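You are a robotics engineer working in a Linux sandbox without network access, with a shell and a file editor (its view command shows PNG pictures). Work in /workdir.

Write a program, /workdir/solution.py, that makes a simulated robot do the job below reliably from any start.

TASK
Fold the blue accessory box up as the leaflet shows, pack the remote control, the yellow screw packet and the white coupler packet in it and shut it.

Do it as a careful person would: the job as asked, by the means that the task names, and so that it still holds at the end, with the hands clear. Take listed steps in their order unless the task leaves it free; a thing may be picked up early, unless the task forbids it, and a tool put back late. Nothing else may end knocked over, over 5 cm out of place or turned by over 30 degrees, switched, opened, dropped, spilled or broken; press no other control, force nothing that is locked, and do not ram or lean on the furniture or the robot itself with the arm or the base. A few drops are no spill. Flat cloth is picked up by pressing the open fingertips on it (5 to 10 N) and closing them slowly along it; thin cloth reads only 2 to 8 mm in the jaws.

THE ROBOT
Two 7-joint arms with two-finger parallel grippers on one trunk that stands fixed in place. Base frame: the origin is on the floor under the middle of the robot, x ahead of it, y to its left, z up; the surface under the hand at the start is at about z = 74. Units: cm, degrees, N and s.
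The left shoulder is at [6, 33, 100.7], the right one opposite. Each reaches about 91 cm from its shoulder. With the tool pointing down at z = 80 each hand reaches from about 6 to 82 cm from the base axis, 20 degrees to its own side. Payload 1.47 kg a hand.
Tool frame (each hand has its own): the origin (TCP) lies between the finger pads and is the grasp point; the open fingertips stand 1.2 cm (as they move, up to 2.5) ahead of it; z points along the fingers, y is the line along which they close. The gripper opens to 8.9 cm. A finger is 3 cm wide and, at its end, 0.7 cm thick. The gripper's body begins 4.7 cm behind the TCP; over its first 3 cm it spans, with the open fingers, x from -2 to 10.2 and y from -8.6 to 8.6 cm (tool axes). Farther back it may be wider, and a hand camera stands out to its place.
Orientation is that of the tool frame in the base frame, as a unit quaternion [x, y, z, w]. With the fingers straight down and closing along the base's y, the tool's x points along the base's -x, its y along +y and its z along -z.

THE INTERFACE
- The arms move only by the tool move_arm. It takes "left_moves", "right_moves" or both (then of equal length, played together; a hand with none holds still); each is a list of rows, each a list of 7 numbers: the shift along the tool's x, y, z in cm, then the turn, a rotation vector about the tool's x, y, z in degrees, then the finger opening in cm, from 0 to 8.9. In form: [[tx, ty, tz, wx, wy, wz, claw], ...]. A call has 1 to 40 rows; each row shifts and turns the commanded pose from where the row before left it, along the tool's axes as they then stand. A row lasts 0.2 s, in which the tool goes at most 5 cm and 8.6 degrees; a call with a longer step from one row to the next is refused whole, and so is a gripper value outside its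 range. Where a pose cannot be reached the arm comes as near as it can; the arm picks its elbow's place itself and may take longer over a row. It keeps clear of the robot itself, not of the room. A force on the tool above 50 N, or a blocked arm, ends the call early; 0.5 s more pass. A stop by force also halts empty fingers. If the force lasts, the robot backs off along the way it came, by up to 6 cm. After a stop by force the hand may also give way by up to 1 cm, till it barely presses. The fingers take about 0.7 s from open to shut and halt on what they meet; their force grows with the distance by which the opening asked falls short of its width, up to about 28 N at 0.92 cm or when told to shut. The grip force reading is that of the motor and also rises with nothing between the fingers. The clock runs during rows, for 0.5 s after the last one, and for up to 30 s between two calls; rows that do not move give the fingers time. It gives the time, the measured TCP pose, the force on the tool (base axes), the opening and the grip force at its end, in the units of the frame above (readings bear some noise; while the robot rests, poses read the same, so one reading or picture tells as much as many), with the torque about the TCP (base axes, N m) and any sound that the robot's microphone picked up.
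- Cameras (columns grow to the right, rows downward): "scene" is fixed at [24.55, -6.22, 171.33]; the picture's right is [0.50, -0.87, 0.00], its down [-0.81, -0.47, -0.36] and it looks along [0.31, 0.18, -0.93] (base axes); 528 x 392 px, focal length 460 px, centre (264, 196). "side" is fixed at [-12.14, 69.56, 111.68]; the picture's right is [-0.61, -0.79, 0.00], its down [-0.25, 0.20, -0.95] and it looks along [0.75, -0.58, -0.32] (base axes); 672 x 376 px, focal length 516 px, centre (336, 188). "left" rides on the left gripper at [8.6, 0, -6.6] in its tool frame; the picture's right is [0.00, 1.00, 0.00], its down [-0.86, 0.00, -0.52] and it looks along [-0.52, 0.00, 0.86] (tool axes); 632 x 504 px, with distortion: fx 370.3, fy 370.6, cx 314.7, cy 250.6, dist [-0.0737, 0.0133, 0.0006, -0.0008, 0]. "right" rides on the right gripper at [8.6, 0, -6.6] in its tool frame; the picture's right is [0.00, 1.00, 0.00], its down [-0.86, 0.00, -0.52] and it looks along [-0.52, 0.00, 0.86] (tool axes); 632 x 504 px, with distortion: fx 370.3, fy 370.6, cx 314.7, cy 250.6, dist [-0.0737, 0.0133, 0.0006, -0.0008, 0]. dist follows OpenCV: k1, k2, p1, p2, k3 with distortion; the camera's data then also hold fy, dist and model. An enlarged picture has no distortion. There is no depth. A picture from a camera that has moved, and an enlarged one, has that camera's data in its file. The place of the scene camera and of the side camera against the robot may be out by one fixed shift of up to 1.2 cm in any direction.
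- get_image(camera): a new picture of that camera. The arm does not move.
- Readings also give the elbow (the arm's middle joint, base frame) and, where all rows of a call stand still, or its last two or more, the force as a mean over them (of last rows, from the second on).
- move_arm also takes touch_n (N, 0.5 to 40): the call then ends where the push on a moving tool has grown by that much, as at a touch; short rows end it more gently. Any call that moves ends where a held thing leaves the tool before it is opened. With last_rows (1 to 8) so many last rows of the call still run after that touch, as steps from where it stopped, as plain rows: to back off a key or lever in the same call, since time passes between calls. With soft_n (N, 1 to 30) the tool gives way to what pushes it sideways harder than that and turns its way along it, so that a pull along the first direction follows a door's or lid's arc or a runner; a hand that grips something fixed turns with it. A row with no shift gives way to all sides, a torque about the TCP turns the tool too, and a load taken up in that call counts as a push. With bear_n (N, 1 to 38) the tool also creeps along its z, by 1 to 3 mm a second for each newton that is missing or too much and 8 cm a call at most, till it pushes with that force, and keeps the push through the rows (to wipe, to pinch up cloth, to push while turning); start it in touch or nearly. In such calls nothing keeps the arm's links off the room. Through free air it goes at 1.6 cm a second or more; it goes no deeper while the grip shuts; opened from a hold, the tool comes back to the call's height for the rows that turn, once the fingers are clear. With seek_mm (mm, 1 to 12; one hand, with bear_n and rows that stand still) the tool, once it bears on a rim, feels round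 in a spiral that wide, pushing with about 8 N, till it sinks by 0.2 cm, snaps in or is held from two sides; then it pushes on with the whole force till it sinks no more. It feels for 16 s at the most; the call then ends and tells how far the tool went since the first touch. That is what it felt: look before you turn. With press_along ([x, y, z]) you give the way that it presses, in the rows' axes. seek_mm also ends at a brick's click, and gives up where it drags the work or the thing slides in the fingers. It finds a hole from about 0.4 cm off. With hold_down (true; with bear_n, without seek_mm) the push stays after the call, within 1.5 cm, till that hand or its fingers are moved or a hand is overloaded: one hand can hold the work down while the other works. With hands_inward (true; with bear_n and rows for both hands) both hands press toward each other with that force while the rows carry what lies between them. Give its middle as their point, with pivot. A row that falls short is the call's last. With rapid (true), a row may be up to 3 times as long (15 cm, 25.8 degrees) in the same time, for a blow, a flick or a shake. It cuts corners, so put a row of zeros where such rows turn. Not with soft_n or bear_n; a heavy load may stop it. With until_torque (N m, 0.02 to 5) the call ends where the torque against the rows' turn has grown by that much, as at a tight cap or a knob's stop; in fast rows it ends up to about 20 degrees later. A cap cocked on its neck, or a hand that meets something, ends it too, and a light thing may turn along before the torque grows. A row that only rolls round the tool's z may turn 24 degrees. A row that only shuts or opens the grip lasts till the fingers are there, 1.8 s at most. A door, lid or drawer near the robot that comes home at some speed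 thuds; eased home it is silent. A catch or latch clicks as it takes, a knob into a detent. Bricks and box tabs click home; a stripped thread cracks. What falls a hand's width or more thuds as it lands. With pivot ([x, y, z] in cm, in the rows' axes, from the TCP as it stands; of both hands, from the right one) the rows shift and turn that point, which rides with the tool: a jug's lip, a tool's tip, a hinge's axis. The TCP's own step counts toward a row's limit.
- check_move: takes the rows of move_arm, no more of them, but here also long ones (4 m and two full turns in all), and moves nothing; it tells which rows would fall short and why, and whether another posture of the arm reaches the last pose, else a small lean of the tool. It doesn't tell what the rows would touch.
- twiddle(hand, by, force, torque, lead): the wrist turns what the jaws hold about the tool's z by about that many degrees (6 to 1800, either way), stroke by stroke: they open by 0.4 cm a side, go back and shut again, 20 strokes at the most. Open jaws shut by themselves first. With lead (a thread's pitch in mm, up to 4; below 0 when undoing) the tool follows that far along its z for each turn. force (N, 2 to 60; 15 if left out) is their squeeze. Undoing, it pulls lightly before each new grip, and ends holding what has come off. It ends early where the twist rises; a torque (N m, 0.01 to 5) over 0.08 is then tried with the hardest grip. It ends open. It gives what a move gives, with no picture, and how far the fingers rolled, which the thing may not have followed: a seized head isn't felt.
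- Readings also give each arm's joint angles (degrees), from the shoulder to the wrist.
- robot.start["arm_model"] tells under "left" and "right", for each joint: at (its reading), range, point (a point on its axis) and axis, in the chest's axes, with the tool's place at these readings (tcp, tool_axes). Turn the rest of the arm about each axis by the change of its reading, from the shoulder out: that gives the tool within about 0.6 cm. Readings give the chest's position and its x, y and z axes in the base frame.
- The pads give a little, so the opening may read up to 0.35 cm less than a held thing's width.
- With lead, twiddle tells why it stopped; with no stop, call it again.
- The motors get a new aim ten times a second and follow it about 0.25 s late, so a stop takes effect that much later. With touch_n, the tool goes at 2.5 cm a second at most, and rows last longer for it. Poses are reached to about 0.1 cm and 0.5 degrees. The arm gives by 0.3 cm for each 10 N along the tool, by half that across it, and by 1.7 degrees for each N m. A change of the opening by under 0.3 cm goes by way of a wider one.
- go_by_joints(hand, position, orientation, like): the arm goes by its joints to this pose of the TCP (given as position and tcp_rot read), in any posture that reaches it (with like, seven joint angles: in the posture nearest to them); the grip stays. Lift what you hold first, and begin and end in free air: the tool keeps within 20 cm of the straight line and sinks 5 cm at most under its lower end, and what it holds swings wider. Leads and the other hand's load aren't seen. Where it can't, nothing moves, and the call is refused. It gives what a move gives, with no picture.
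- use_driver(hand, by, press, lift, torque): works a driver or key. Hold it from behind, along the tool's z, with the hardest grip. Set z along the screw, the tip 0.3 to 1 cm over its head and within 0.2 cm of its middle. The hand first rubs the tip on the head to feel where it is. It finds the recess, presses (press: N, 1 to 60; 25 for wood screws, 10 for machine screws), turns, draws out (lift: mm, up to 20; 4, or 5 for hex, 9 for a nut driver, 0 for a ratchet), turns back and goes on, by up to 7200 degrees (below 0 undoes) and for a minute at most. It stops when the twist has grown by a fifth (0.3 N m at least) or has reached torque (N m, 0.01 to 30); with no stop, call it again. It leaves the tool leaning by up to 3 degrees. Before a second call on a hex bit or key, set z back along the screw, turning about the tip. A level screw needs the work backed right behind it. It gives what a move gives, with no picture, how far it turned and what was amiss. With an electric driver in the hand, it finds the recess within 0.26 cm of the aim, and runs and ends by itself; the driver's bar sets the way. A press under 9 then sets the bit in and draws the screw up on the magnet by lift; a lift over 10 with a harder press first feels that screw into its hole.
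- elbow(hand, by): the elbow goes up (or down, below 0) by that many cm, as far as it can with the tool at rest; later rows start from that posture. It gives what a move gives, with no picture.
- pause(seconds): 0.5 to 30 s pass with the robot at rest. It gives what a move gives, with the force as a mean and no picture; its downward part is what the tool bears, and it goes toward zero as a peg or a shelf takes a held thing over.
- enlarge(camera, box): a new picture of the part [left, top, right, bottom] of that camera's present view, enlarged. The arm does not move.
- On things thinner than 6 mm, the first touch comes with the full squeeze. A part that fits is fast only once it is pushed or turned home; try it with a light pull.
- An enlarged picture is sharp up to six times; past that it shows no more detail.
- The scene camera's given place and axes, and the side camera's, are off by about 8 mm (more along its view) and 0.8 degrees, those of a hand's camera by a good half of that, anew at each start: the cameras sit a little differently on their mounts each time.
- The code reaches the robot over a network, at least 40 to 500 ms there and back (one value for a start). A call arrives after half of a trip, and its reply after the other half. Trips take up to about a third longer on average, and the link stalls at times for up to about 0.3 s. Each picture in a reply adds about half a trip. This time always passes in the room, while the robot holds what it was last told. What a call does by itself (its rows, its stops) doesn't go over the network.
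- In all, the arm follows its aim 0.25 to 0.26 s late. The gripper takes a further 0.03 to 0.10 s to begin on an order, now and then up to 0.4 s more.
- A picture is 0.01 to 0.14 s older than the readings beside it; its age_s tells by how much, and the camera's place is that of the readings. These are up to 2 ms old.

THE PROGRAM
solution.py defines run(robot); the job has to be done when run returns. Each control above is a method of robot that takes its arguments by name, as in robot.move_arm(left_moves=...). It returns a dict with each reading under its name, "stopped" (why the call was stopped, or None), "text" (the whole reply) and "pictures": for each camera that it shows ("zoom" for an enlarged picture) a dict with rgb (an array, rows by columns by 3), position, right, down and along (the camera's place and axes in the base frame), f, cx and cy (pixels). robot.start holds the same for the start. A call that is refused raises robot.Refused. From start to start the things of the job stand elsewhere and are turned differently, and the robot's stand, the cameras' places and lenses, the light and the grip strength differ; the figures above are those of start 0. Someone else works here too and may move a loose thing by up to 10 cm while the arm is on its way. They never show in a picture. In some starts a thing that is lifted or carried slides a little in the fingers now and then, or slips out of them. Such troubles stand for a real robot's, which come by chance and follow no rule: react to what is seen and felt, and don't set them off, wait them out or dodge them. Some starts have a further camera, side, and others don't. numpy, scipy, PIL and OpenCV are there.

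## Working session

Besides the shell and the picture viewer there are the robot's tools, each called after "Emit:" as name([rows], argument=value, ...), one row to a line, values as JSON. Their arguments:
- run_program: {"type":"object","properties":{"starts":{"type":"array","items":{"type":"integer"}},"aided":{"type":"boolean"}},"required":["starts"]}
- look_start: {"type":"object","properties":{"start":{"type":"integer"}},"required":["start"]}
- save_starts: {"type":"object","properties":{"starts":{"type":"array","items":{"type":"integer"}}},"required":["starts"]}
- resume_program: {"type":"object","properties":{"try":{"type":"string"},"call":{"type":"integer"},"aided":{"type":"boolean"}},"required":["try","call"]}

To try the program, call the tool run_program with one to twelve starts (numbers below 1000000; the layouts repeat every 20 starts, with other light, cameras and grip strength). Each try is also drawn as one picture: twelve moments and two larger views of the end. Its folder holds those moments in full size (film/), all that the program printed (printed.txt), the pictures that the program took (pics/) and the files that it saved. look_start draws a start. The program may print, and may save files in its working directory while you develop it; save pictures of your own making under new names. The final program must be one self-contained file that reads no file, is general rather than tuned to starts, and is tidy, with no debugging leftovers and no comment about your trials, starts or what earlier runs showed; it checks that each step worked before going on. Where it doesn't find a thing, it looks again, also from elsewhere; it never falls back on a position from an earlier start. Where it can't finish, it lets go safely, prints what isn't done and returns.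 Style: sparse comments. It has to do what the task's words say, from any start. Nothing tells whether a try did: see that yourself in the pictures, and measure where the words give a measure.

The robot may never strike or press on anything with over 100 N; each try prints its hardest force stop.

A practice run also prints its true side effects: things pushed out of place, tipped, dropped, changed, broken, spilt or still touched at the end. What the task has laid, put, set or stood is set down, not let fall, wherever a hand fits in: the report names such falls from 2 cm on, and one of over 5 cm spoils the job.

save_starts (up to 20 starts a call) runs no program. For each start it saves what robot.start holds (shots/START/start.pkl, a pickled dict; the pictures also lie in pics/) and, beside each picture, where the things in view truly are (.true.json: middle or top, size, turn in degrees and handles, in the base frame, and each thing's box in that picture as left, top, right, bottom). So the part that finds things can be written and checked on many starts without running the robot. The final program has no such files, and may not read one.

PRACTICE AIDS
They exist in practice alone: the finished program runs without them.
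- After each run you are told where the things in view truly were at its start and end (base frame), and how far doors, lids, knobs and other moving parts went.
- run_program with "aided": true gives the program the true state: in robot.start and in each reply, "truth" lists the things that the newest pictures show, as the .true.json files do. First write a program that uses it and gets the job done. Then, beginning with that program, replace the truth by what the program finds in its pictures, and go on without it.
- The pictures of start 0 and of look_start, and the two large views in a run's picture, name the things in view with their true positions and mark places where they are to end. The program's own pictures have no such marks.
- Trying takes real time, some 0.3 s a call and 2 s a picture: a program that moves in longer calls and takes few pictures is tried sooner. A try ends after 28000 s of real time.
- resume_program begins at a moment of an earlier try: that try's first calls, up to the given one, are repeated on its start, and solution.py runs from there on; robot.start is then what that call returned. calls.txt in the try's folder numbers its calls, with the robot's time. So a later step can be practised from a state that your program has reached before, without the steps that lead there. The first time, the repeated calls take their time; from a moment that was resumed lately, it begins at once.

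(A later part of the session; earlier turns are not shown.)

```bash
cd /workdir && grep -n "    def \|^def \|^class " solution.py; sed -n 470,720p solution.py
```

```text
23:def sin(a): return np.sin(np.radians(a))
24:def cos(a): return np.cos(np.radians(a))
25:def unit(a): return np.asarray(a, float) / np.linalg.norm(a)
26:def rot(axis, deg): return Rot.from_rotvec(unit(axis) * deg, degrees=True).as_matrix()
29:def tip_reach(gap):
35:def tool_axes(az, lean):
40:def tool_angles(R, mid):
47:def pose(point, az, lean=(0, 0), gap=0.0, toward=None, by=0.0):
57:def moved(q, du=0.0, dv=0.0, dz=0.0, z=None, gap=None):
64:def drawn_back(q, by, gap=None):
68:def turned(q, point, axis, deg):
74:def mirror(az, side):
78:def peek(target, az, lean, distance, gap=8.9):
83:def at_side(s, w, z, lean, gap=0.0, out=0.0, forward=12):
89:class GiveUp(Exception):
93:def blank():
95:    def across(*half):
98:    def along(s, *half):
118:class Card:
121:    def __init__(self):
143:    def frames(self, state):
151:    def points(self, state, which=slice(None)):
155:    def cast(self, R, t, eye, rays):
166:    def match(self, state, view, offset, reach, which=None):
194:class View:
195:    def __init__(self, camera, picture):
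208:    def frame(self, offset):
211:    def project(self, points, offset):
216:    def rays(self, px, axes):
219:    def sample(self, image, px):
229:class Tracker:
232:    def __init__(self):
236:    def index(self, panel):
239:    def __getitem__(self, panel):
242:    def __setitem__(self, panel, angle):
245:    def set(self, angles):
249:    def offset(self, view):
252:    def share(self, view):
256:    def support(self, views, state, which=None):
261:    def search(self, view):
278:    def sweep(self, views, panel):
285:        def support(angle):
290:    def fit(self, views, spread, reach=1.0, calibrate=False):
299:            def misses(x):
315:    def candidates(self, view, name, near, radius, z):
341:    def settle(self, view, name, x, y, z, az, shift, turn):
347:        def sampled(p):
367:    def find(self, view, name, near, radius, floors):
377:def detail(image, fine, coarse):
381:def off_colour(name, log_rgb):
386:def print_of(name, p):
398:def in_rows(paths, step, turn):
418:class Arms:
421:    def __init__(self, robot):
430:    def local(self, point):
433:    def sync(self, s):
438:    def opening(self, s):
441:    def force(self, s):
444:    def at(self, s, measured=False):
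452:    def row(self, s, q):
459:    def go(self, paths, step=3.5, turn=8.0, rest=0, holding=False, **options):
480:    def free(self, paths, **options):
488:    def bear(self, s, force, along, path=None, rows=6, **options):
493:    def reach_height(self, s, z, limit=40):
502:    def home(self, s):
508:    def park(self, s):
515:    def lift_off(self, s, z=12):
519:    def let_go(self, s, gap=5):
523:    def hold_down(self, s, u, v, az, gap, lean=(0, 0), force=26, brace=(0, 0)):
533:class Job(Arms):
534:    def __init__(self, robot):
539:    def view(self, camera):
542:    def close_up(self, points):
547:    def adopt(self):
550:    def look(self, *hands, check=(), guesses=({},), views=()):
574:    def survey(self):
600:    def spot_goods(self, names):
608:    def pry(self, s, edge, inward, radius, az, lean, force, top):
610:        def corner(a, deep, z=0.0):
640:    def front_wall(self):
644:        def under(a, out=0.0):
648:        def push(a, r=5.5):
673:    def pinches(self, s):
676:    def pinch_front(self, s):
697:    def land(self, s):
704:    def carry(self, s, x, y, yaw):
712:    def bring(self, x, y, yaw):
720:    def tilt_front(self, s, *angles, **options):
726:    def back_wall(self):
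731:        def swung(a, tilt=None):
769:    def workplace(self, start):
777:    def walls(self, start):
788:    def ear(self, s, wall):
792:        def push(a, off=0.0):
808:    def nudge_back(self, s):
810:        def behind(a, v=11.5):
818:    def inspect(self, s, *check):
822:    def ears(self, s):
838:    def pinch_ears(self):
858:    def hands_off(self, s):
864:    def upright(self):
867:    def raise_side(self, s):
872:        def hook(r, a, lean, out=0.0):
876:        def holder(r):
891:    def lock_side(self, s):
893:        def squeeze(gap, z=1.05):
924:    def left_side(self):
936:    def right_side(self, y):
950:    def berth(self, names):
954:    def build(self):
966:    def shift_box(self, y):
972:    def inside(self, point):
975:    def grip_for(self, name):
987:    def route(self, goal):
993:    def search_for(self, name):
1004:    def pick(self, name):
1031:    def slid(self, view, name, hold, flip):
1040:    def fetch(self):
1047:    def lower(self, name, s):
1066:    def release(self, name, s):
1079:    def holds(self, width):
1082:    def packed(self, name):
1092:    def pack(self):
1108:    def lid_hinge(self, stand):
1111:    def flap(self, s, stand):
1124:    def wing(self, s, stand):
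1130:        def push(a, room=None, off=0.0):
1144:    def shut(self, s, stand, bend):
1148:        def ray(a):
1151:        def claw(tilt, bend, d, room=0.0):
1158:        def press(tilt, lean, gap=7.5):
1176:    def press_lid(self, s):
1191:    def square_front(self):
1193:        def beside(s, off, z=5.6):
1203:    def inspect_lid(self, s, **options):
1210:    def crease_lid(self):
1231:    def close(self):
1253:    def withdraw(self):
1269:def run(robot):
                    self.sync(s)
                    self.adrift[s] = True
            # Card that springs off a finger counts as a lost thing, too.
            if 'left the tool' in stop and not holding:
                first += int((re.findall(r'row (\d+)', stop) or [40])[0])
                return self.go({s: rows[first:] or rows[-1:] for s, rows in track.items()}, step, turn, **options)
            if failed:
                return False
        return True

    def free(self, paths, **options):
        """A move that ends in free air, where the commanded pose can be read off again."""
        done = self.go(paths, rest=1, **options)
        for s in paths:
            if self.adrift[s]:
                self.sync(s)
        return done

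    def bear(self, s, force, along, path=None, rows=6, **options):
        along = self.R[s].T @ self.axes @ unit(along)
        return self.go({s: self.at(s) if path is None else path}, rest=rows, bear_n=force,
                       press_along=[float(x) for x in along], **options)

    def reach_height(self, s, z, limit=40):
        """Brings a loaded hand, which gives under its load, to a measured height."""
        for _ in range(5):
            short, force = z - self.at(s, True)[2], self.force(s)[2]
            if abs(short) < 0.06 or (short < 0 and force > limit):
                break
            self.go({s: moved(self.at(s), dz=np.clip(short, -0.3, 0.4) + (short > 0) * max(0, force - 10) / 45)}, step=0.25, rest=2)
        self.sync(s)

    def home(self, s):
        self.last = self.robot.go_by_joints(
            hand=HAND[s], position=HOME[s], like=[0, -27, 0, 132, 0, 75, 0],
            orientation=[float(x) for x in Rot.from_matrix(tool_axes(0, (0, 0))).as_quat()])
        self.sync(s)

    def park(self, s):
        q = self.at(s)
        q = moved(q, z=max(q[2], 13))
        aside = moved(q, dv=s * max(0, 24 - s * q[1]))
        self.free({s: [q, aside, pose(self.local(HOME[s] - 1.5 * Z), mirror(360, s), gap=q[6])]}, step=4.5)
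        self.home(s)

    def lift_off(self, s, z=12):
        goal = moved(self.at(s), z=z)
        self.free({s: goal}) or self.free({s: goal})

    def let_go(self, s, gap=5):
        q = moved(self.at(s), gap=gap)
        self.free({s: [q, moved(q, z=10)]}, step=1.2)

    def hold_down(self, s, u, v, az, gap, lean=(0, 0), force=26, brace=(0, 0)):
        q = pose([u, v, 0.8 + 1.3 * sin(np.hypot(*lean))], az, lean, gap)
        if not self.free({s: [moved(q, z=max(10, self.at(s)[2])), moved(q, z=3.5), q]}):
            return False
        self.bear(s, force, -Z, rows=7, hold_down=True)
        slack = np.clip((self.force(s)[:2] + brace) / STIFF, -1.2, 1.2)
        self.bear(s, force, -Z, moved(self.at(s), *slack), rows=2, step=0.25, hold_down=True)
        return self.force(s)[2] > force / 2


class Job(Arms):
    def __init__(self, robot):
        super().__init__(robot)
        self.seen, self.goods, self.locked = Tracker(), {}, []
        self.scene = View('scene', robot.start['pictures']['scene'])

    def view(self, camera):
        return View(camera, self.robot.get_image(camera=camera)['pictures'][camera])

    def close_up(self, points):
        px = self.scene.project(points, self.seen.offset(self.scene))[0]
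        box = np.clip([px.min(0) - 14, px.max(0) + 14], [[0, 0], [40, 40]], [self.scene.size - 40, self.scene.size])
        return View('scene', self.robot.enlarge(camera='scene', box=[int(x) for x in box.ravel()])['pictures']['zoom'])

    def adopt(self):
        self.origin, self.axes = np.array([*self.seen.state[:2], TABLE]), rot(Z, self.seen.state[2])

    def look(self, *hands, check=(), guesses=({},), views=()):
        """Fits the box to new pictures. The panels to check may stand at any angle; of the guesses, the best is taken."""
        seen, before = self.seen, self.seen.state.copy()
        views = [*views, self.close_up(seen.card.points(before)), *[self.view(HAND[s]) for s in hands]]
        spread = np.r_[1.5, 1.5, 3, np.where(before[3:], 8, 2)]
        spread[[seen.index(panel) for panel in self.locked]] = 0
        fits = []
        for afresh in (False, True):
            for guess in guesses:
                seen.state = before.copy()
                seen.set(guess)
                if not afresh or seen.search(views[-1]):
                    fits.append((max(seen.fit(views, spread, 2 if afresh or guess else 1.5)), seen.state))
            if afresh or max(share for share, _ in fits) > 0.45:
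                break
            views.append(self.view('scene'))
        seen.state = max((state for _, state in fits), key=lambda state: seen.support(views, state))
        for panel in check:
            seen.sweep(views, panel)
        if check:
            seen.fit(views, spread, 0.6)
        self.adopt()
        return np.linalg.norm(seen.state[:2] - before[:2])

    def survey(self):
        """Finds the flat blank and calibrates the cameras on it."""
        for s in (1, -1, 1):
            with suppress(self.robot.Refused):
                self.home(s)
        spread = np.r_[3, 3, 5, np.zeros(len(self.seen.card.names))]
        for _ in range(3):
            self.seen.state[:2] = 42, 16
            scene = self.view('scene')
            if not self.seen.search(scene):
                self.free({s: moved(self.at(s), du=-5, dv=6 * s) for s in HAND})
                continue
            self.seen.fit([scene], spread, 2.5)
            self.adopt()
            views = [self.close_up(self.seen.card.points(self.seen.state))]
            for s, target in ((1, (6, 7, 0)), (-1, (-2, -11, 0))):
                for az in (450, 270):
                    self.free({s: peek(np.array(target), mirror(az, s), (0, 0), 32)}, step=4.5)
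                    views.append(self.view(HAND[s]))
                self.park(s)
            shares = self.seen.fit(views, spread, 3, calibrate=True)
            self.adopt()
            if np.median(shares) > 0.6 and min(shares) > 0.25:
                return
        raise GiveUp('the flat box was not found')

    def spot_goods(self, names):
        view = self.close_up(np.array([[x, y, TABLE] for x in (35, 88) for y in (-34, 22)]))
        for name in names:
            self.goods.pop(name, None)
            place = self.seen.find(view, name, (62, -6), 36, [TABLE + 1])
            if place is not None:
                self.goods[name] = place

    def pry(self, s, edge, inward, radius, az, lean, force, top):
        """Bends a flat panel up by the friction of the shut fingers on its edge, and lets it spring back."""
        def corner(a, deep, z=0.0):
            p = np.array([*edge, z]) + radius * inward + (radius - deep) * (sin(a) * Z - cos(a) * inward)
            return pose(p + 1.1 * sin(np.hypot(*lean)) * Z, az, lean, 0, inward, FINGER)

        start = corner(0, -0.7, 0.45)
        self.free({s: [moved(start, z=max(8, self.at(s)[2])), moved(start, z=3), start]})
        self.bear(s, 4, -Z, rows=8)
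        z, deep = self.at(s)[2] + 0.03 - corner(0, 0)[2], 0.4
        # The blank may lie so near the table's edge that the fingers find nothing under them.
        if z < -0.2:
            z = 0.0
            self.go({s: [corner(0, -0.8, 0.3), corner(0, -0.1, 0.3), corner(0, 0, z)]}, step=0.3)
        for _ in range(5):
            self.go({s: corner(0, deep, z)}, step=0.3, rest=2)
            push = -self.force(s) @ inward - 0.4 * self.force(s)[2]
            stuck_on_table = (corner(0, 0) - self.at(s, True))[:3] @ inward > 0.4
            if stuck_on_table:
                z += 0.08
            elif push > 2.5:
                break
            else:
                deep += 0.3
        deep += (force - push) / STIFF
        path, a = [corner(0, deep, z + 0.1)], 0
        while a < top:
            a += np.degrees(np.interp(radius * sin(a), [0, 1, 2], [0.25, 0.4, 0.6]) / radius)
            path.append(corner(a, deep, z + 0.1))
        self.go({s: path})
        self.free({s: [corner(0.8 * top, deep), corner(0.6 * top, -0.3), corner(0.4 * top, -1.5)]}, step=1)

    def front_wall(self):
        v, side = -7, -15
        hinge = np.array([-HALF_U, v, 0.15])

        def under(a, out=0.0):
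            q = pose(hinge + rot(Y, a) @ [-FRONT_H - out, 0, -0.15], 90, (-10, side), 0, X, RIB)
            return drawn_back(q, np.interp(a, [20, 60], [-1.5, -2]))

        def push(a, r=5.5):
            return pose(hinge + rot(Y, a) @ [-r, 0, -0.15], 90, (-12, side), 0, X, FINGER)

        for force in (12, 13, 15, 17):
            self.free({-1: pose([-15, v, 12], 90, (0, side)), 1: pose([3.5, v + 4, 14], 360, gap=8)}, step=4.5)
            self.look()
            if self.hold_down(1, 4.0, v + 4, 360, 8, brace=(-6, 0)) and self.look(-1) < 1:
                if self.seen['front'] < 14:
                    self.pry(-1, (-HALF_U - FRONT_H, v), X, FRONT_H, 90, (0, side), force, 50)
                    self.seen['front'] = 21
                    self.look(-1, check=['front'])
                if self.seen['front'] > 14:
                    a = min(self.seen['front'], 45)
                    path = [under(a, 1), under(a)] + [under(b, -0.3) for b in np.linspace(a, 62, 4)[1:]]
                    self.go({-1: path}, step=0.7)
                    self.go({-1: [push(a) for a in (80, 92, 105, 118)]}, step=1, rest=2)
                    self.free({-1: [push(a) for a in (105, 90, 70, 55)] + [moved(push(55), du=-1, dv=-4, z=14)]})
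                    self.seen['front'] = 65
            self.lift_off(1)
            self.look(-1, check=['front'])
            if self.seen['front'] > 50:
                return
            self.lift_off(-1)
        raise GiveUp('the front wall did not come up')

    def pinches(self, s):
        return 0.08 < self.opening(s) < 0.6

    def pinch_front(self, s):
        """Takes hold of the front wall and stands it upright, unless the hand has it already."""
        for _ in range(5):
            if self.pinches(s):
                return
            if self.seen['lid'] > 25:
                break
            if self.at(s)[2] < 9:
                self.let_go(s)
                self.park(s)
                self.look(check=['front'])
            q = pose([-HALF_U, s * 3, 3.4], 180 + 270 * s)
            wide = moved(q, du=-np.interp(self.seen['front'], [65, 90], [1.8, 1]), gap=7.5)
            self.free({s: [moved(wide, z=max(12, self.at(s)[2])), moved(wide, z=11)]})
            if self.look(s) < 1 and self.go({s: wide}, touch_n=12):
                self.go({s: [moved(q, du=-0.4, gap=2.5), q]}, step=0.5, rest=3)
                if self.pinches(s):
                    self.seen['front'] = 90
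                    return self.land(s)
        raise GiveUp('the front wall could not be gripped')

    def land(self, s):
        """Stands the held box on the table, wherever it now sits in the fingers."""
        q = self.at(s)
        self.go({s: moved(q, z=self.at(s, True)[2] + 0.3)}, rest=2)
        self.go({s: moved(q, dz=-2)}, step=0.15, touch_n=13)
        self.go({s: moved(q, z=self.at(s, True)[2] - 0.1)}, rest=1)

    def carry(self, s, x, y, yaw):
        q, shift = self.at(s), self.local([x, y, TABLE])
        goal = moved(turned(q, np.zeros(3), Z, yaw - self.seen.state[2]), *shift)
        self.go({s: [moved(q, dz=0.3), moved(goal, dz=0.3), goal]}, step=2, turn=4)
        self.seen.state[:3] = x, y, yaw
        self.adopt()
        self.land(s)

    def bring(self, x, y, yaw):
        for _ in range(3):
            self.pinch_front(1)
            self.carry(1, x, y, yaw)
            if self.pinches(1):
                return
        raise GiveUp('the box could not be moved')

    def tilt_front(self, s, *angles, **options):
```

```bash
cd /workdir; ls tools shots; cat tools/build.sh; cat tools/final.py; sed -n '1215,1279p' solution.py
```

```text
shots:
0
1
10
11
12
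13
14
15
16
17
18
19
2
3
4
5
6
7
8
9

tools:
ang.py
arm.py
build.sh
dev_ctx5.py
dry.sh
ends.py
ep.py
fake.py
final.py
final_057.py
harness.py
locks.py
log.py
main_ctx5.py
main_rollunder.py
mont.py
outl.py
over.py
p1_ctx10.py
p1_ctx11.py
p1_ctx6.py
p1_ctx8.py
p1_ctx9.py
p3_057.py
p3_ctx10.py
p3_ctx11.py
p3_ctx6.py
p3_ctx7.py
p3_ctx8.py
p3_ctx9.py
rect.py
rv.py
scan.py
tg.py
tg2.py
tg3.py
ts.py
vt.py
cd /workdir; cat p0.py p1.py p2.py p3.py > main.py
# main.py without the logging hooks -> final.py
import re
s=open('/workdir/main.py').read()
s=s.replace("    def note(self, *a): pass\n\n","").replace("    def fine(self): return True\n\n","").replace(" and self.fine()","")
s=re.sub(r"^ *self\.note\(.*\n","",s,flags=re.M)
s=re.sub(r"^ *self\.quality = .*\n","",s,flags=re.M)
s=s.replace("        self.shares = [self.share(v) for v in views]\n        return self.shares\n","        return [self.share(v) for v in views]\n")
s=s.replace("        score, *place = max(self.seen.settle(view, name, *p, az + flip, 0.6, 3) for p in starts)\n        return (place[:3] - tip) @ along",
            "        _, *middle, _ = max(self.seen.settle(view, name, *p, az + flip, 0.6, 3) for p in starts)\n        return (middle - tip) @ along")
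assert not re.search(r'note|quality|fine\(|self\.shares',s)
compile(s,'final','exec')
open('/workdir/final.py','w').write(s)
                if flap or wing:
                    self.pinch_front(-s)
                    if self.origin[1] > 16.5 and s < 0:
                        self.bring(self.origin[0], 15, -2)
                    if flap:
                        self.flap(s, self.seen['back'] - 1)
                    if wing:
                        self.wing(s, self.seen['back'] - 1)
                    self.park(s)
                    self.let_go(-s)
                    self.park(-s)
                    self.inspect_lid(s, check=['flap', HAND[s] + ' wing'])
            if self.seen['flap'] > 48 and min(self.seen['left wing'], self.seen['right wing']) > 78:
                return
        raise GiveUp('the flap and the wings did not stay folded')

    def close(self):
        self.look()
        for _ in range(3):
            self.crease_lid()
            self.shut(-1, 90, 120)
            self.park(-1)
            self.park(1)
            tucked = [{'lid': a, 'flap': 179 - a} for a in (89, 81, 73, 65)]
            self.inspect_lid(-1, guesses=tucked + [{'lid': a, 'flap': 64} for a in range(0, 76, 15)])
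            if self.seen['lid'] > 60 and self.seen['lid'] + self.seen['flap'] > 160:
                break
        else:
            raise GiveUp('the lid did not shut')
        self.press_lid(-1)
        self.seen.set({'lid': 87, 'flap': 92, 'left wing': 89, 'right wing': 89})
        self.look(check=['left wing', 'right wing'])
        if min(self.seen[panel] for panel in ('lid', 'left wing', 'right wing')) < 45:
            raise GiveUp('the lid or one of its wings stayed out')
        if self.seen['front'] < 88.5:
            self.square_front()
            self.press_lid(-1)

    def withdraw(self):
        """Puts down what the hands hold and takes them clear."""
        for s in HAND:
            with suppress(self.robot.Refused):
                self.sync(s)
                q = self.at(s)
                if self.opening(s) > max(self.gap[s] + 0.5, 3):
                    if q[2] > 9:
                        self.go({s: [moved(q, z=14), pose([-3, -26, 14], 0, (-25, 0), q[6])]}, holding=True)
                    self.go({s: moved(self.at(s), z=0.5)}, step=0.5, touch_n=6, holding=True)
                q = moved(self.at(s), gap=max(self.opening(s) + 1, 3) if self.opening(s) > 0.08 else 0)
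                q[6] = min(q[6], 8.9)
                self.free({s: [q, drawn_back(q, 12)]}, step=1.5)
                self.park(s)


def run(robot):
    job = Job(robot)
    steps = [('finding the box', job.survey), ('folding the box', job.build), ('packing the goods', job.pack), ('shutting the lid', job.close)]
    for i, (_, step) in enumerate(steps):
        try:
            step()
        except (GiveUp, robot.Refused) as trouble:
            job.withdraw()
            print(f'Stopped: {trouble}. Not done: {", ".join(name for name, _ in steps[i:])}.')
            return
    print('The box is folded, packed and shut.')
```

```bash
cd /workdir && sed -n 1,22p solution.py; sed -n 720,1066p solution.py
```

```text
"""Folds a flat blank into a roll-end tuck box with two hands, packs three things in it and shuts it."""
import re
from contextlib import suppress

import cv2
import numpy as np
from scipy.ndimage import gaussian_filter
from scipy.spatial.transform import Rotation as Rot

X, Y, Z = np.eye(3)
HAND = {1: 'left', -1: 'right'}
TABLE = 74.0
CARD, HALF_U, HALF_V = 0.3, 6.15, 9.83
FRONT_H, BACK_H, LID = 7.25, 7.3, 11.95
FINGER, RIB, STIFF = 0.7, 1.4, 16
HOME = {1: [38, 46, 103], -1: [40, -30, 103]}
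SHOULDER = np.array([6, -33])
LENS = np.array([8.6, 0, -6.6])
GOODS = {'yellow screw packet': (7.0, 4.6, 1.4), 'white coupler packet': (8.4, 4.2, 1.5), 'remote control': (11.0, 4.0, 1.2)}
RED_KEY = 4.1 - 1.1j


    def tilt_front(self, s, *angles, **options):
        grip = self.at(s)
        z = tool_axes(grip[3], grip[4:6])[:, 2]
        self.go({s: [turned(grip, np.array([-HALF_U, 0, 0.15]), Y, a - 90 - np.degrees(np.arctan2(-z[0], -z[2]))) for a in angles]}, **options)
        self.seen['front'] = angles[-1]

    def back_wall(self):
        """With the back wall held flat, the floor is swung up and over it by the front wall."""
        front, back = np.array([-HALF_U, 0, 0.15]), np.array([HALF_U, 0, 0.15])
        beside = pose([11, -18, 15], 0, (4, -22))

        def swung(a, tilt=None):
            q = turned(grip, front, Y, np.interp(a, [70, 135], [0, 22]) if tilt is None else tilt)
            return moved(q, *(back + rot(Y, a) @ (front - back) - front))

        for _ in range(3):
            self.pinch_front(1)
            grip, rest = self.at(1), self.seen['back']
            if rest > 10:
                self.go({1: [swung(a) for a in np.linspace(0, rest + 12, 7)]}, step=1.5)
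            self.free({-1: beside}, step=4.5)
            if not self.hold_down(-1, 12.4, -6.5, 0, 0, beside[4:6], 20):
                raise GiveUp('the back wall could not be held down')
            self.go({1: [swung(a) for a in (*range(10, 91, 10), 97) if a > rest + 12 or rest <= 10]}, step=1.2)
            # Friction on the table has to hold the crease in place once the other hand has left.
            for _ in range(4):
                self.bear(1, 16, -Z, moved(self.at(1), dv=np.clip(self.force(1)[1] / STIFF, -0.5, 0.5)), hold_down=True)
                if self.force(1)[2] > 13 and abs(self.force(1)[1]) < 2.5:
                    break
            sag = self.at(1) - swung(97)
            q = self.at(-1)
            self.free({-1: [moved(q, z=4), moved(q, du=3, dv=-10, z=15), moved(beside, 2, -14, 3)]})
            self.bear(1, 13, -Z, swung(102) + sag, rows=0, step=0.6)
            self.bear(1, 9, -Z, [swung(a) + sag for a in (107, 112)], rows=0, step=0.6)
            rise = max(0, sag[2])
            self.go({1: [moved(swung(a), dz=rise) for a in (120, 128, 136)]}, step=0.8, rest=20)
            # On the way back the floor hangs free and is swung ahead, so that it lands on its underside.
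            for way in (((124, 15), (112, 6), (100, -6), (88, -16)), ((75, -20), (60, -16), (45, -8), (30, 0), (15, 0), (0, 0))):
                self.free({1: [moved(swung(a, tilt), dz=rise + 1.2 * sin(a)) for a, tilt in way]}, step=2)
            self.land(1)
            self.seen['back'] = 60
            self.look(1, -1, check=['back'])
            if self.seen['back'] > 55:
                self.pinch_front(1)
                self.tilt_front(1, 105, 120, 135, turn=5, rest=15)
                self.tilt_front(1, 120, 105, 90)
                return
        raise GiveUp('the back wall did not come up')

    def workplace(self, start):
        """Where both hands reach round the box, with its right side clear of the goods' board."""
        y, x = max(14, start[1] - 7), 43
        for gx, gy, _, az in self.goods.values():
            if gy < y:
                x = min(x, gx - 8.2 * abs(cos(az)) - 3.3 * abs(sin(az)) - 7.3)
        return max(x, start[0] - 8, 40), y, 0

    def walls(self, start):
        self.front_wall()
        self.park(-1)
        near = self.origin - self.axes[:, 0] * np.clip(self.origin[0] - 41, 0, 6.5)
        near -= self.axes[:, 1] * np.clip(np.linalg.norm((near + self.axes @ [12.4, -6.5, 0])[:2] - SHOULDER) - 71, 0, 4)
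        if np.linalg.norm(near - self.origin) > 1:
            self.bring(*near[:2], self.seen.state[2])
        self.back_wall()
        self.park(-1)
        self.bring(*self.workplace(start))

    def ear(self, s, wall):
        """Pushes an ear in past square. The back wall is not held, and rises and sinks with the push."""
        back = wall > 0

        def push(a, off=0.0):
            stand = 65 if off and back else np.interp(a, [0, 45, 90, 150], [83, 88, 83, 65]) if back else 90
            up, inward = np.array([wall * cos(stand), 0, sin(stand)]), np.array([-wall * sin(stand), 0, cos(stand)])
            az = mirror(375 if back else 360, s)
            lean = (np.interp(a, [0, 15, 45], [0, -8, -15]), s * 52) if back else (-12 * (a > 40), 25 * s)
            x, y, _ = tool_axes(az, lean).T
            out = s * Y * sin(a) - inward * cos(a)
            p = [wall * HALF_U, s * 9.5, 0.15] + (np.interp(a, [0, 70], [3.4, 2.2]) + 1.8 * off * back) * up
            p += np.interp(a, [30, 70], [4.4, 4]) * (s * Y * cos(a) + inward * sin(a))
            return pose(p + out * (off + 0.15 + 1.5 * abs(x @ out) + FINGER * abs(y @ out)), az, lean)

        self.free({s: [drawn_back(push(0, 1), 15), push(0, 1)]})
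        self.go({s: [push(a) for a in (*range(0, 151, 15), 162)]}, step=1.2, rest=8)
        self.free({s: [push(a) for a in (130, 110, 90, 70)] + [drawn_back(push(70), 12)]}, step=2)
        self.seen[HAND[s] + (' back ear' if back else ' front ear')] = 88

    def nudge_back(self, s):
        """Lifts the back wall by the lid; it stays as far up as its crease lets it."""
        def behind(a, v=11.5):
            p = [HALF_U, s * v, 0.15] + 12.5 * (X * cos(a) + Z * sin(a)) + 1.7 * (X * sin(a) - Z * cos(a))
            return pose(p, mirror(360, s), (8, 50 * s))
        self.free({s: [behind(60, 21), behind(48, 21), behind(48)]})
        self.go({s: [behind(a) for a in (60, 70, 80, 88, 94)]}, step=1.5, rest=6)
        self.free({s: [behind(84), behind(72), behind(62), behind(62, 22)]}, step=1)
        self.seen['back'] = 72

    def inspect(self, s, *check):
        self.free({s: peek(np.array([-1, 9 * s, 4]), mirror(450, s), (0, 12 * s), 24, 0)}, step=4.5)
        self.look(s, -s, check=check)

    def ears(self, s):
        names = HAND[s] + ' front ear', HAND[s] + ' back ear'
        for _ in range(3):
            self.pinch_front(-s)
            if self.seen[names[0]] < 75:
                self.ear(s, -1)
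            if self.seen[names[1]] < 75:
                self.nudge_back(s)
                self.ear(s, 1)
            self.land(-s)
            self.nudge_back(s)
            self.inspect(s, *names)
            if min(self.seen[name] for name in names) > 75:
                return self.park(s)
        raise GiveUp(f'the {HAND[s]} ears did not stay in')

    def pinch_ears(self):
        """Pinches the tips of both right ears and draws them down to the floor, which stands both walls up."""
        corner = (rot(Y, 90 - self.seen['back']) @ [-5.63, 0, 0.43])[2] + 0.15
        grip = pose([0.5, -9.55, corner], 180)
        self.free({-1: [moved(grip, z=14, gap=3.5), moved(grip, gap=3.5)]}, step=4.5)
        self.go({-1: grip}, rest=6)
        for force, rock in ((26, 0), (33, 0), (37, 4), (38, 6), (38, 6)):
            q = self.at(-1)
            if q[2] > 0.6:
                # Under load the arm gives way inwards, which would twist the ears in the fingers.
                q = moved(q, dv=np.clip(grip[1] - q[1] - 0.025 * (force - self.force(-1)[2]), -0.7, 0.3))
                path = [turned(q, q[:3] + 0.8 * Z, Y, a) for a in (0, rock, -rock, 0)]
                self.bear(-1, force, [-0.15, 0, -1], path, rows=5, step=0.15, turn=2)
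        self.reach_height(-1, max(self.at(-1)[2], 0.3) + 0.45)
        self.go({-1: moved(self.at(-1), dv=np.clip(grip[1] - self.at(-1)[1], -1, 1))}, step=0.3)
        self.tilt_front(1, 87.5)
        self.let_go(1, 4)
        self.seen.set({'front': 87, 'back': 87})
        self.inspect(1, 'front', 'back')

    def hands_off(self, s):
        self.let_go(s, 4)
        self.park(s)
        self.park(-s)
        self.look(check=['front', 'back'])

    def upright(self):
        return 81.5 < self.seen['front'] < 93 and 81.5 < self.seen['back'] < 93

    def raise_side(self, s):
        """The other hand rolls the box, so that this one gets under the side wall and lifts it."""
        roll, pivot, grip = 15, np.array([0, -s * 10, 0]), self.at(-s)
        crease, outer = np.array([0, s * HALF_V, 0.15]), HAND[s] + ' outer'

        def hook(r, a, lean, out=0.0):
            tip = pivot + rot(s * X, r) @ (crease - pivot) + (15.2 + out) * (s * Y * cos(a) + Z * sin(a))
            return at_side(s, s * tip[1] - HALF_V - 3.2 * sin(lean), tip[2] - 3.2 * cos(lean), lean, 0, RIB, 12 * (1 - r / roll))

        def holder(r):
            return turned(grip, pivot, s * X, r)

        self.free({-s: [holder(roll / 2), holder(roll)], s: moved(hook(roll, 6, 50, 5), z=20)})
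        self.free({s: [hook(roll, 6, 50, 4), hook(roll, 6, 50)]})
        plan = [(roll, 24, 50), (11, 33, 48), (7, 43, 44), (3, 53, 38), (0, 62, 32)]
        self.go({-s: [holder(r) for r, _, _ in plan], s: [hook(*p) for p in plan]}, step=1.5)
        self.seen.set({outer: 56, HAND[s] + ' rim': 7, HAND[s] + ' inner': 6})
        if self.look(s, -s, check=[outer, 'back']) < 1.2 and 45 < self.seen[outer] < 70 and self.upright():
            return True
        self.free({s: drawn_back(self.at(s), 12)}, step=1.5)
        self.park(s)
        self.seen.set({outer: 25 * (self.seen[outer] > 20), HAND[s] + ' rim': 1, HAND[s] + ' inner': 1})
        return False

    def lock_side(self, s):
        """Rolls the side wall's inner half over the ears and squeezes the tabs home. Ends holding the wall."""
        def squeeze(gap, z=1.05):
            return at_side(s, 0.15 - gap, z, 0, gap)

        over = (2.5, 12, 30, 0, FINGER), (0, 12.6, 30, 2, FINGER), (-2.6, 11.7, 30, 5, FINGER), (-4, 9.8, 26, 7, FINGER / 2), (-4.2, 8, 20, 7)
        self.go({s: [at_side(s, *p) for p in over]}, step=0.6)
        self.go({s: [at_side(s, -4.3, 6.8, 14, 5.6), at_side(s, -4.2, 5.2, 6, 4.6)]}, step=0.3)
        self.clicks = 0
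        self.go({s: [squeeze(3.6, 3.6), squeeze(3.5, 2), squeeze(3.3)]}, step=0.25, rest=2)
        for _ in range(8):
            self.go({s: [squeeze(2), squeeze(0.85)]}, step=0.25, rest=3)
            if not self.clicks:
                self.go({s: moved(squeeze(0.85), dz=-0.9)}, step=0.15, rest=3, touch_n=30)
            # A hard pinch brings the tabs over their slots, and they drop in as it eases.
            if not self.clicks:
                self.free({s: moved(self.at(s), z=1.8, gap=0)})
                self.go({s: moved(self.at(s), gap=0.85)}, rest=4)
                self.go({s: moved(self.at(s), gap=3)}, rest=4)
            if self.clicks:
                break
        else:
            raise GiveUp(f'the {HAND[s]} wall did not lock')
        # The palm presses the rim level.
        self.free({s: squeeze(0.85)}, step=0.25)
        self.go({s: moved(squeeze(0.85), dz=-2.1)}, step=0.15, rest=3, touch_n=28)
        self.reach_height(s, 0, 24)
        self.free({s: moved(squeeze(0.85), z=1.8, gap=1.5)}, step=0.3)
        self.go({s: moved(self.at(s), gap=0)}, rest=3)
        for panel in ('outer', 'rim', 'inner', 'front ear', 'back ear'):
            self.locked.append(f'{HAND[s]} {panel}')
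            self.seen[self.locked[-1]] = 90

    def left_side(self):
        self.hands_off(1)
        self.ears(1)
        for _ in range(5):
            self.hands_off(-1)
            self.ears(-1)
            self.pinch_ears()
            self.park(1)
            if self.upright() and self.raise_side(1):
                return self.lock_side(1)
        raise GiveUp('the front and back walls could not be kept upright')

    def right_side(self, y):
        grip = self.at(1)
        self.let_go(-1, 3)
        self.park(-1)
        for _ in range(4):
            self.carry(1, self.origin[0], y, 0)
            if self.look(1) < 1.2 and self.opening(1) > 0.5 and self.raise_side(-1):
                return self.lock_side(-1)
            self.hands_off(1)
            self.free({1: [moved(grip, z=14, gap=3.5), moved(grip, z=9, gap=3.5)]})
            self.go({1: moved(grip, gap=3.5)}, touch_n=12)
            self.go({1: moved(self.at(1), gap=0)}, rest=3)
        raise GiveUp('the right wall could not be raised')

    def berth(self, names):
        """How far left the box has to stand to leave the right hand room over these goods."""
        return max([0] + [y + 23 for x, y, _, _ in map(self.goods.get, set(names) & set(self.goods)) if x < self.origin[0] + 26])

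    def build(self):
        start = self.seen.state[:3].copy()
        self.spot_goods(GOODS)
        self.walls(start)
        self.left_side()
        self.right_side(min(27, max(self.origin[1], start[1] + 1.5, self.berth(GOODS))))
        self.let_go(-1, 3)
        self.park(-1)
        self.let_go(1, 3)
        self.park(1)
        self.look(check=['back'])

    def shift_box(self, y):
        self.bring(self.origin[0], y, 0)
        self.let_go(1)
        self.park(1)
        self.look()

    def inside(self, point):
        return (abs(self.local(point[:3])[:2]) < [HALF_U, HALF_V]).all()

    def grip_for(self, name):
        centre, width = self.local(self.goods[name][:3]), GOODS[name][1]
        az = (self.goods[name][3] - self.seen.state[2] + 50) % 180 - 50
        away = (centre - self.local([*SHOULDER, TABLE]))[:2]
        along, across = np.array([cos(az), sin(az)]), np.array([-sin(az), cos(az)])
        bank = np.clip(2.2 * (np.linalg.norm(away - 12 * along) - 67), 0, 15) * np.sign(away @ across)
        room = 2
        if self.inside(self.goods[name]):
            centre[0], bank, room = min(centre[0], 0.4), 0, 1.2
        hold = (0.7 if 'remote' in name else 0.35) + 1.5 * sin(25)
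        return pose(centre + (hold + width / 2 * sin(abs(bank))) * Z, az, -25 * along - bank * across, width + room), hold

    def route(self, goal):
        """The right hand's way to a place, round the lid's wing if that stands between."""
        ends = [moved(self.at(-1), z=14), moved(goal, z=14)]
        via = [moved(q, dv=min(0, -26 - q[1])) if q[0] > 4 else pose([-3, -26, 14], 0, (-25, 0), q[6]) for q in ends]
        return ends[:1] + via * int((ends[0][0] > 4) != (goal[0] > 4)) + ends[1:] + [goal]

    def search_for(self, name):
        self.park(-1)
        self.spot_goods([name])
        for spot in ((60, 2), (60, -20), (42, -8), (74, -10)):
            if name not in self.goods:
                self.free({-1: peek(self.local([*spot, TABLE]), 0, (-20, 0), 34)}, step=4.5)
                place = self.seen.find(self.view('right'), name, spot, 18, [TABLE + 1, TABLE])
                self.goods.update({} if place is None else {name: place})
        if name not in self.goods:
            raise GiveUp(f'the {name} was not found')

    def pick(self, name):
        """Returns the height of the fingertips over the gripped thing's underside, and which way round it lies."""
        width = GOODS[name][1]
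        for attempt in range(5):
            if name not in self.goods:
                self.search_for(name)
            if min(self.berth([name]), 37) > self.origin[1] + 2 and not self.inside(self.goods[name]):
                self.park(-1)
                self.shift_box(min(self.berth([name]), 37))
            self.free({-1: self.route(moved(self.grip_for(name)[0], z=10.5, gap=8.9))}, step=4.5)
            view, before = self.view('right'), self.goods.pop(name)
            place = self.seen.find(view, name, before, 13, sorted({before[2], TABLE + 1, TABLE})[::-1])
            if place is not None:
                self.goods[name] = place
            if place is not None and np.linalg.norm((place - before)[:2]) < 2.5:
                grip, hold = self.grip_for(name)
                self.free({-1: moved(grip, z=9)})
                early = 0 if self.go({-1: [moved(grip, dz=2.5), grip]}, step=0.5, touch_n=12) else self.at(-1)[2] + 0.15 - grip[2]
                if early < 0.9:
                    grip = moved(grip, dz=early)
                    self.go({-1: moved(grip, gap=width - 1)}, rest=3)
                    held = hold + early, 180 * round((place[3] - self.seen.state[2] - grip[3]) / 180)
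                    if self.holds(width) and abs(self.slid(self.view('right'), name, *held)) < 1.2 + 0.3 * attempt:
                        return held
                    self.free({-1: grip})
        return None

    def slid(self, view, name, hold, flip):
        """How far along its length the held thing's middle lies from the fingertips."""
        q = self.at(-1)
        tip, az = self.origin + self.axes @ (q[:3] - hold * Z), self.seen.state[2] + q[3]
        along = rot(Z, az) @ X
        starts = [tip + d * along + dz * Z for d in np.arange(-3.6, 3.7, 1.2) for dz in (-0.2, 0.2)]
        _, *middle, _ = max(self.seen.settle(view, name, *p, az + flip, 0.6, 3) for p in starts)
        return (middle - tip) @ along

    def fetch(self):
        """Carries the held thing over the box, which is first brought back into reach if it was moved aside."""
        over, back = pose([-0.65, 0, 13], 0, (-25, 0), self.gap[-1]), self.origin[1] - 27
        if back > 1 and self.go({-1: self.route(moved(over, dv=-26 - back))}, holding=True):
            self.shift_box(27)
        return self.go({-1: self.route(over)}, holding=True)

    def lower(self, name, s):
        """Takes one of the goods down to the box's floor, along its depth and close to the back wall."""
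        width, held = GOODS[name][1], self.pick(name)
        if not (held and self.fetch()):
            return False
        spot = pose([0.35 if s else 0.6, 2.4 * s, CARD + held[0]], 0, (-25, 0), width - 1)
        for attempt in range(4):
            if not (self.holds(width) and self.go({-1: moved(spot, du=-0.5, z=10.5)}, holding=True)):
                return False
            view = self.view('right')
            self.look(views=[view])
            goal = moved(spot, du=np.clip(-self.slid(view, name, *held), -3, 1.5) + 0.3 * attempt)
            self.go({-1: moved(goal, z=10)}, holding=True)
            self.go({-1: [moved(goal, dz=0.5), moved(goal, du=0.3 * (s == 0), dz=0.3), moved(goal, du=0.3 * (s == 0), dz=-0.4)]},
                    step=0.4, touch_n=6, holding=True)
            if self.at(-1)[2] < spot[2] + 3.8:
                return self.holds(width)
        raise GiveUp(f'the {name} does not go into the box')

    def release(self, name, s):
```

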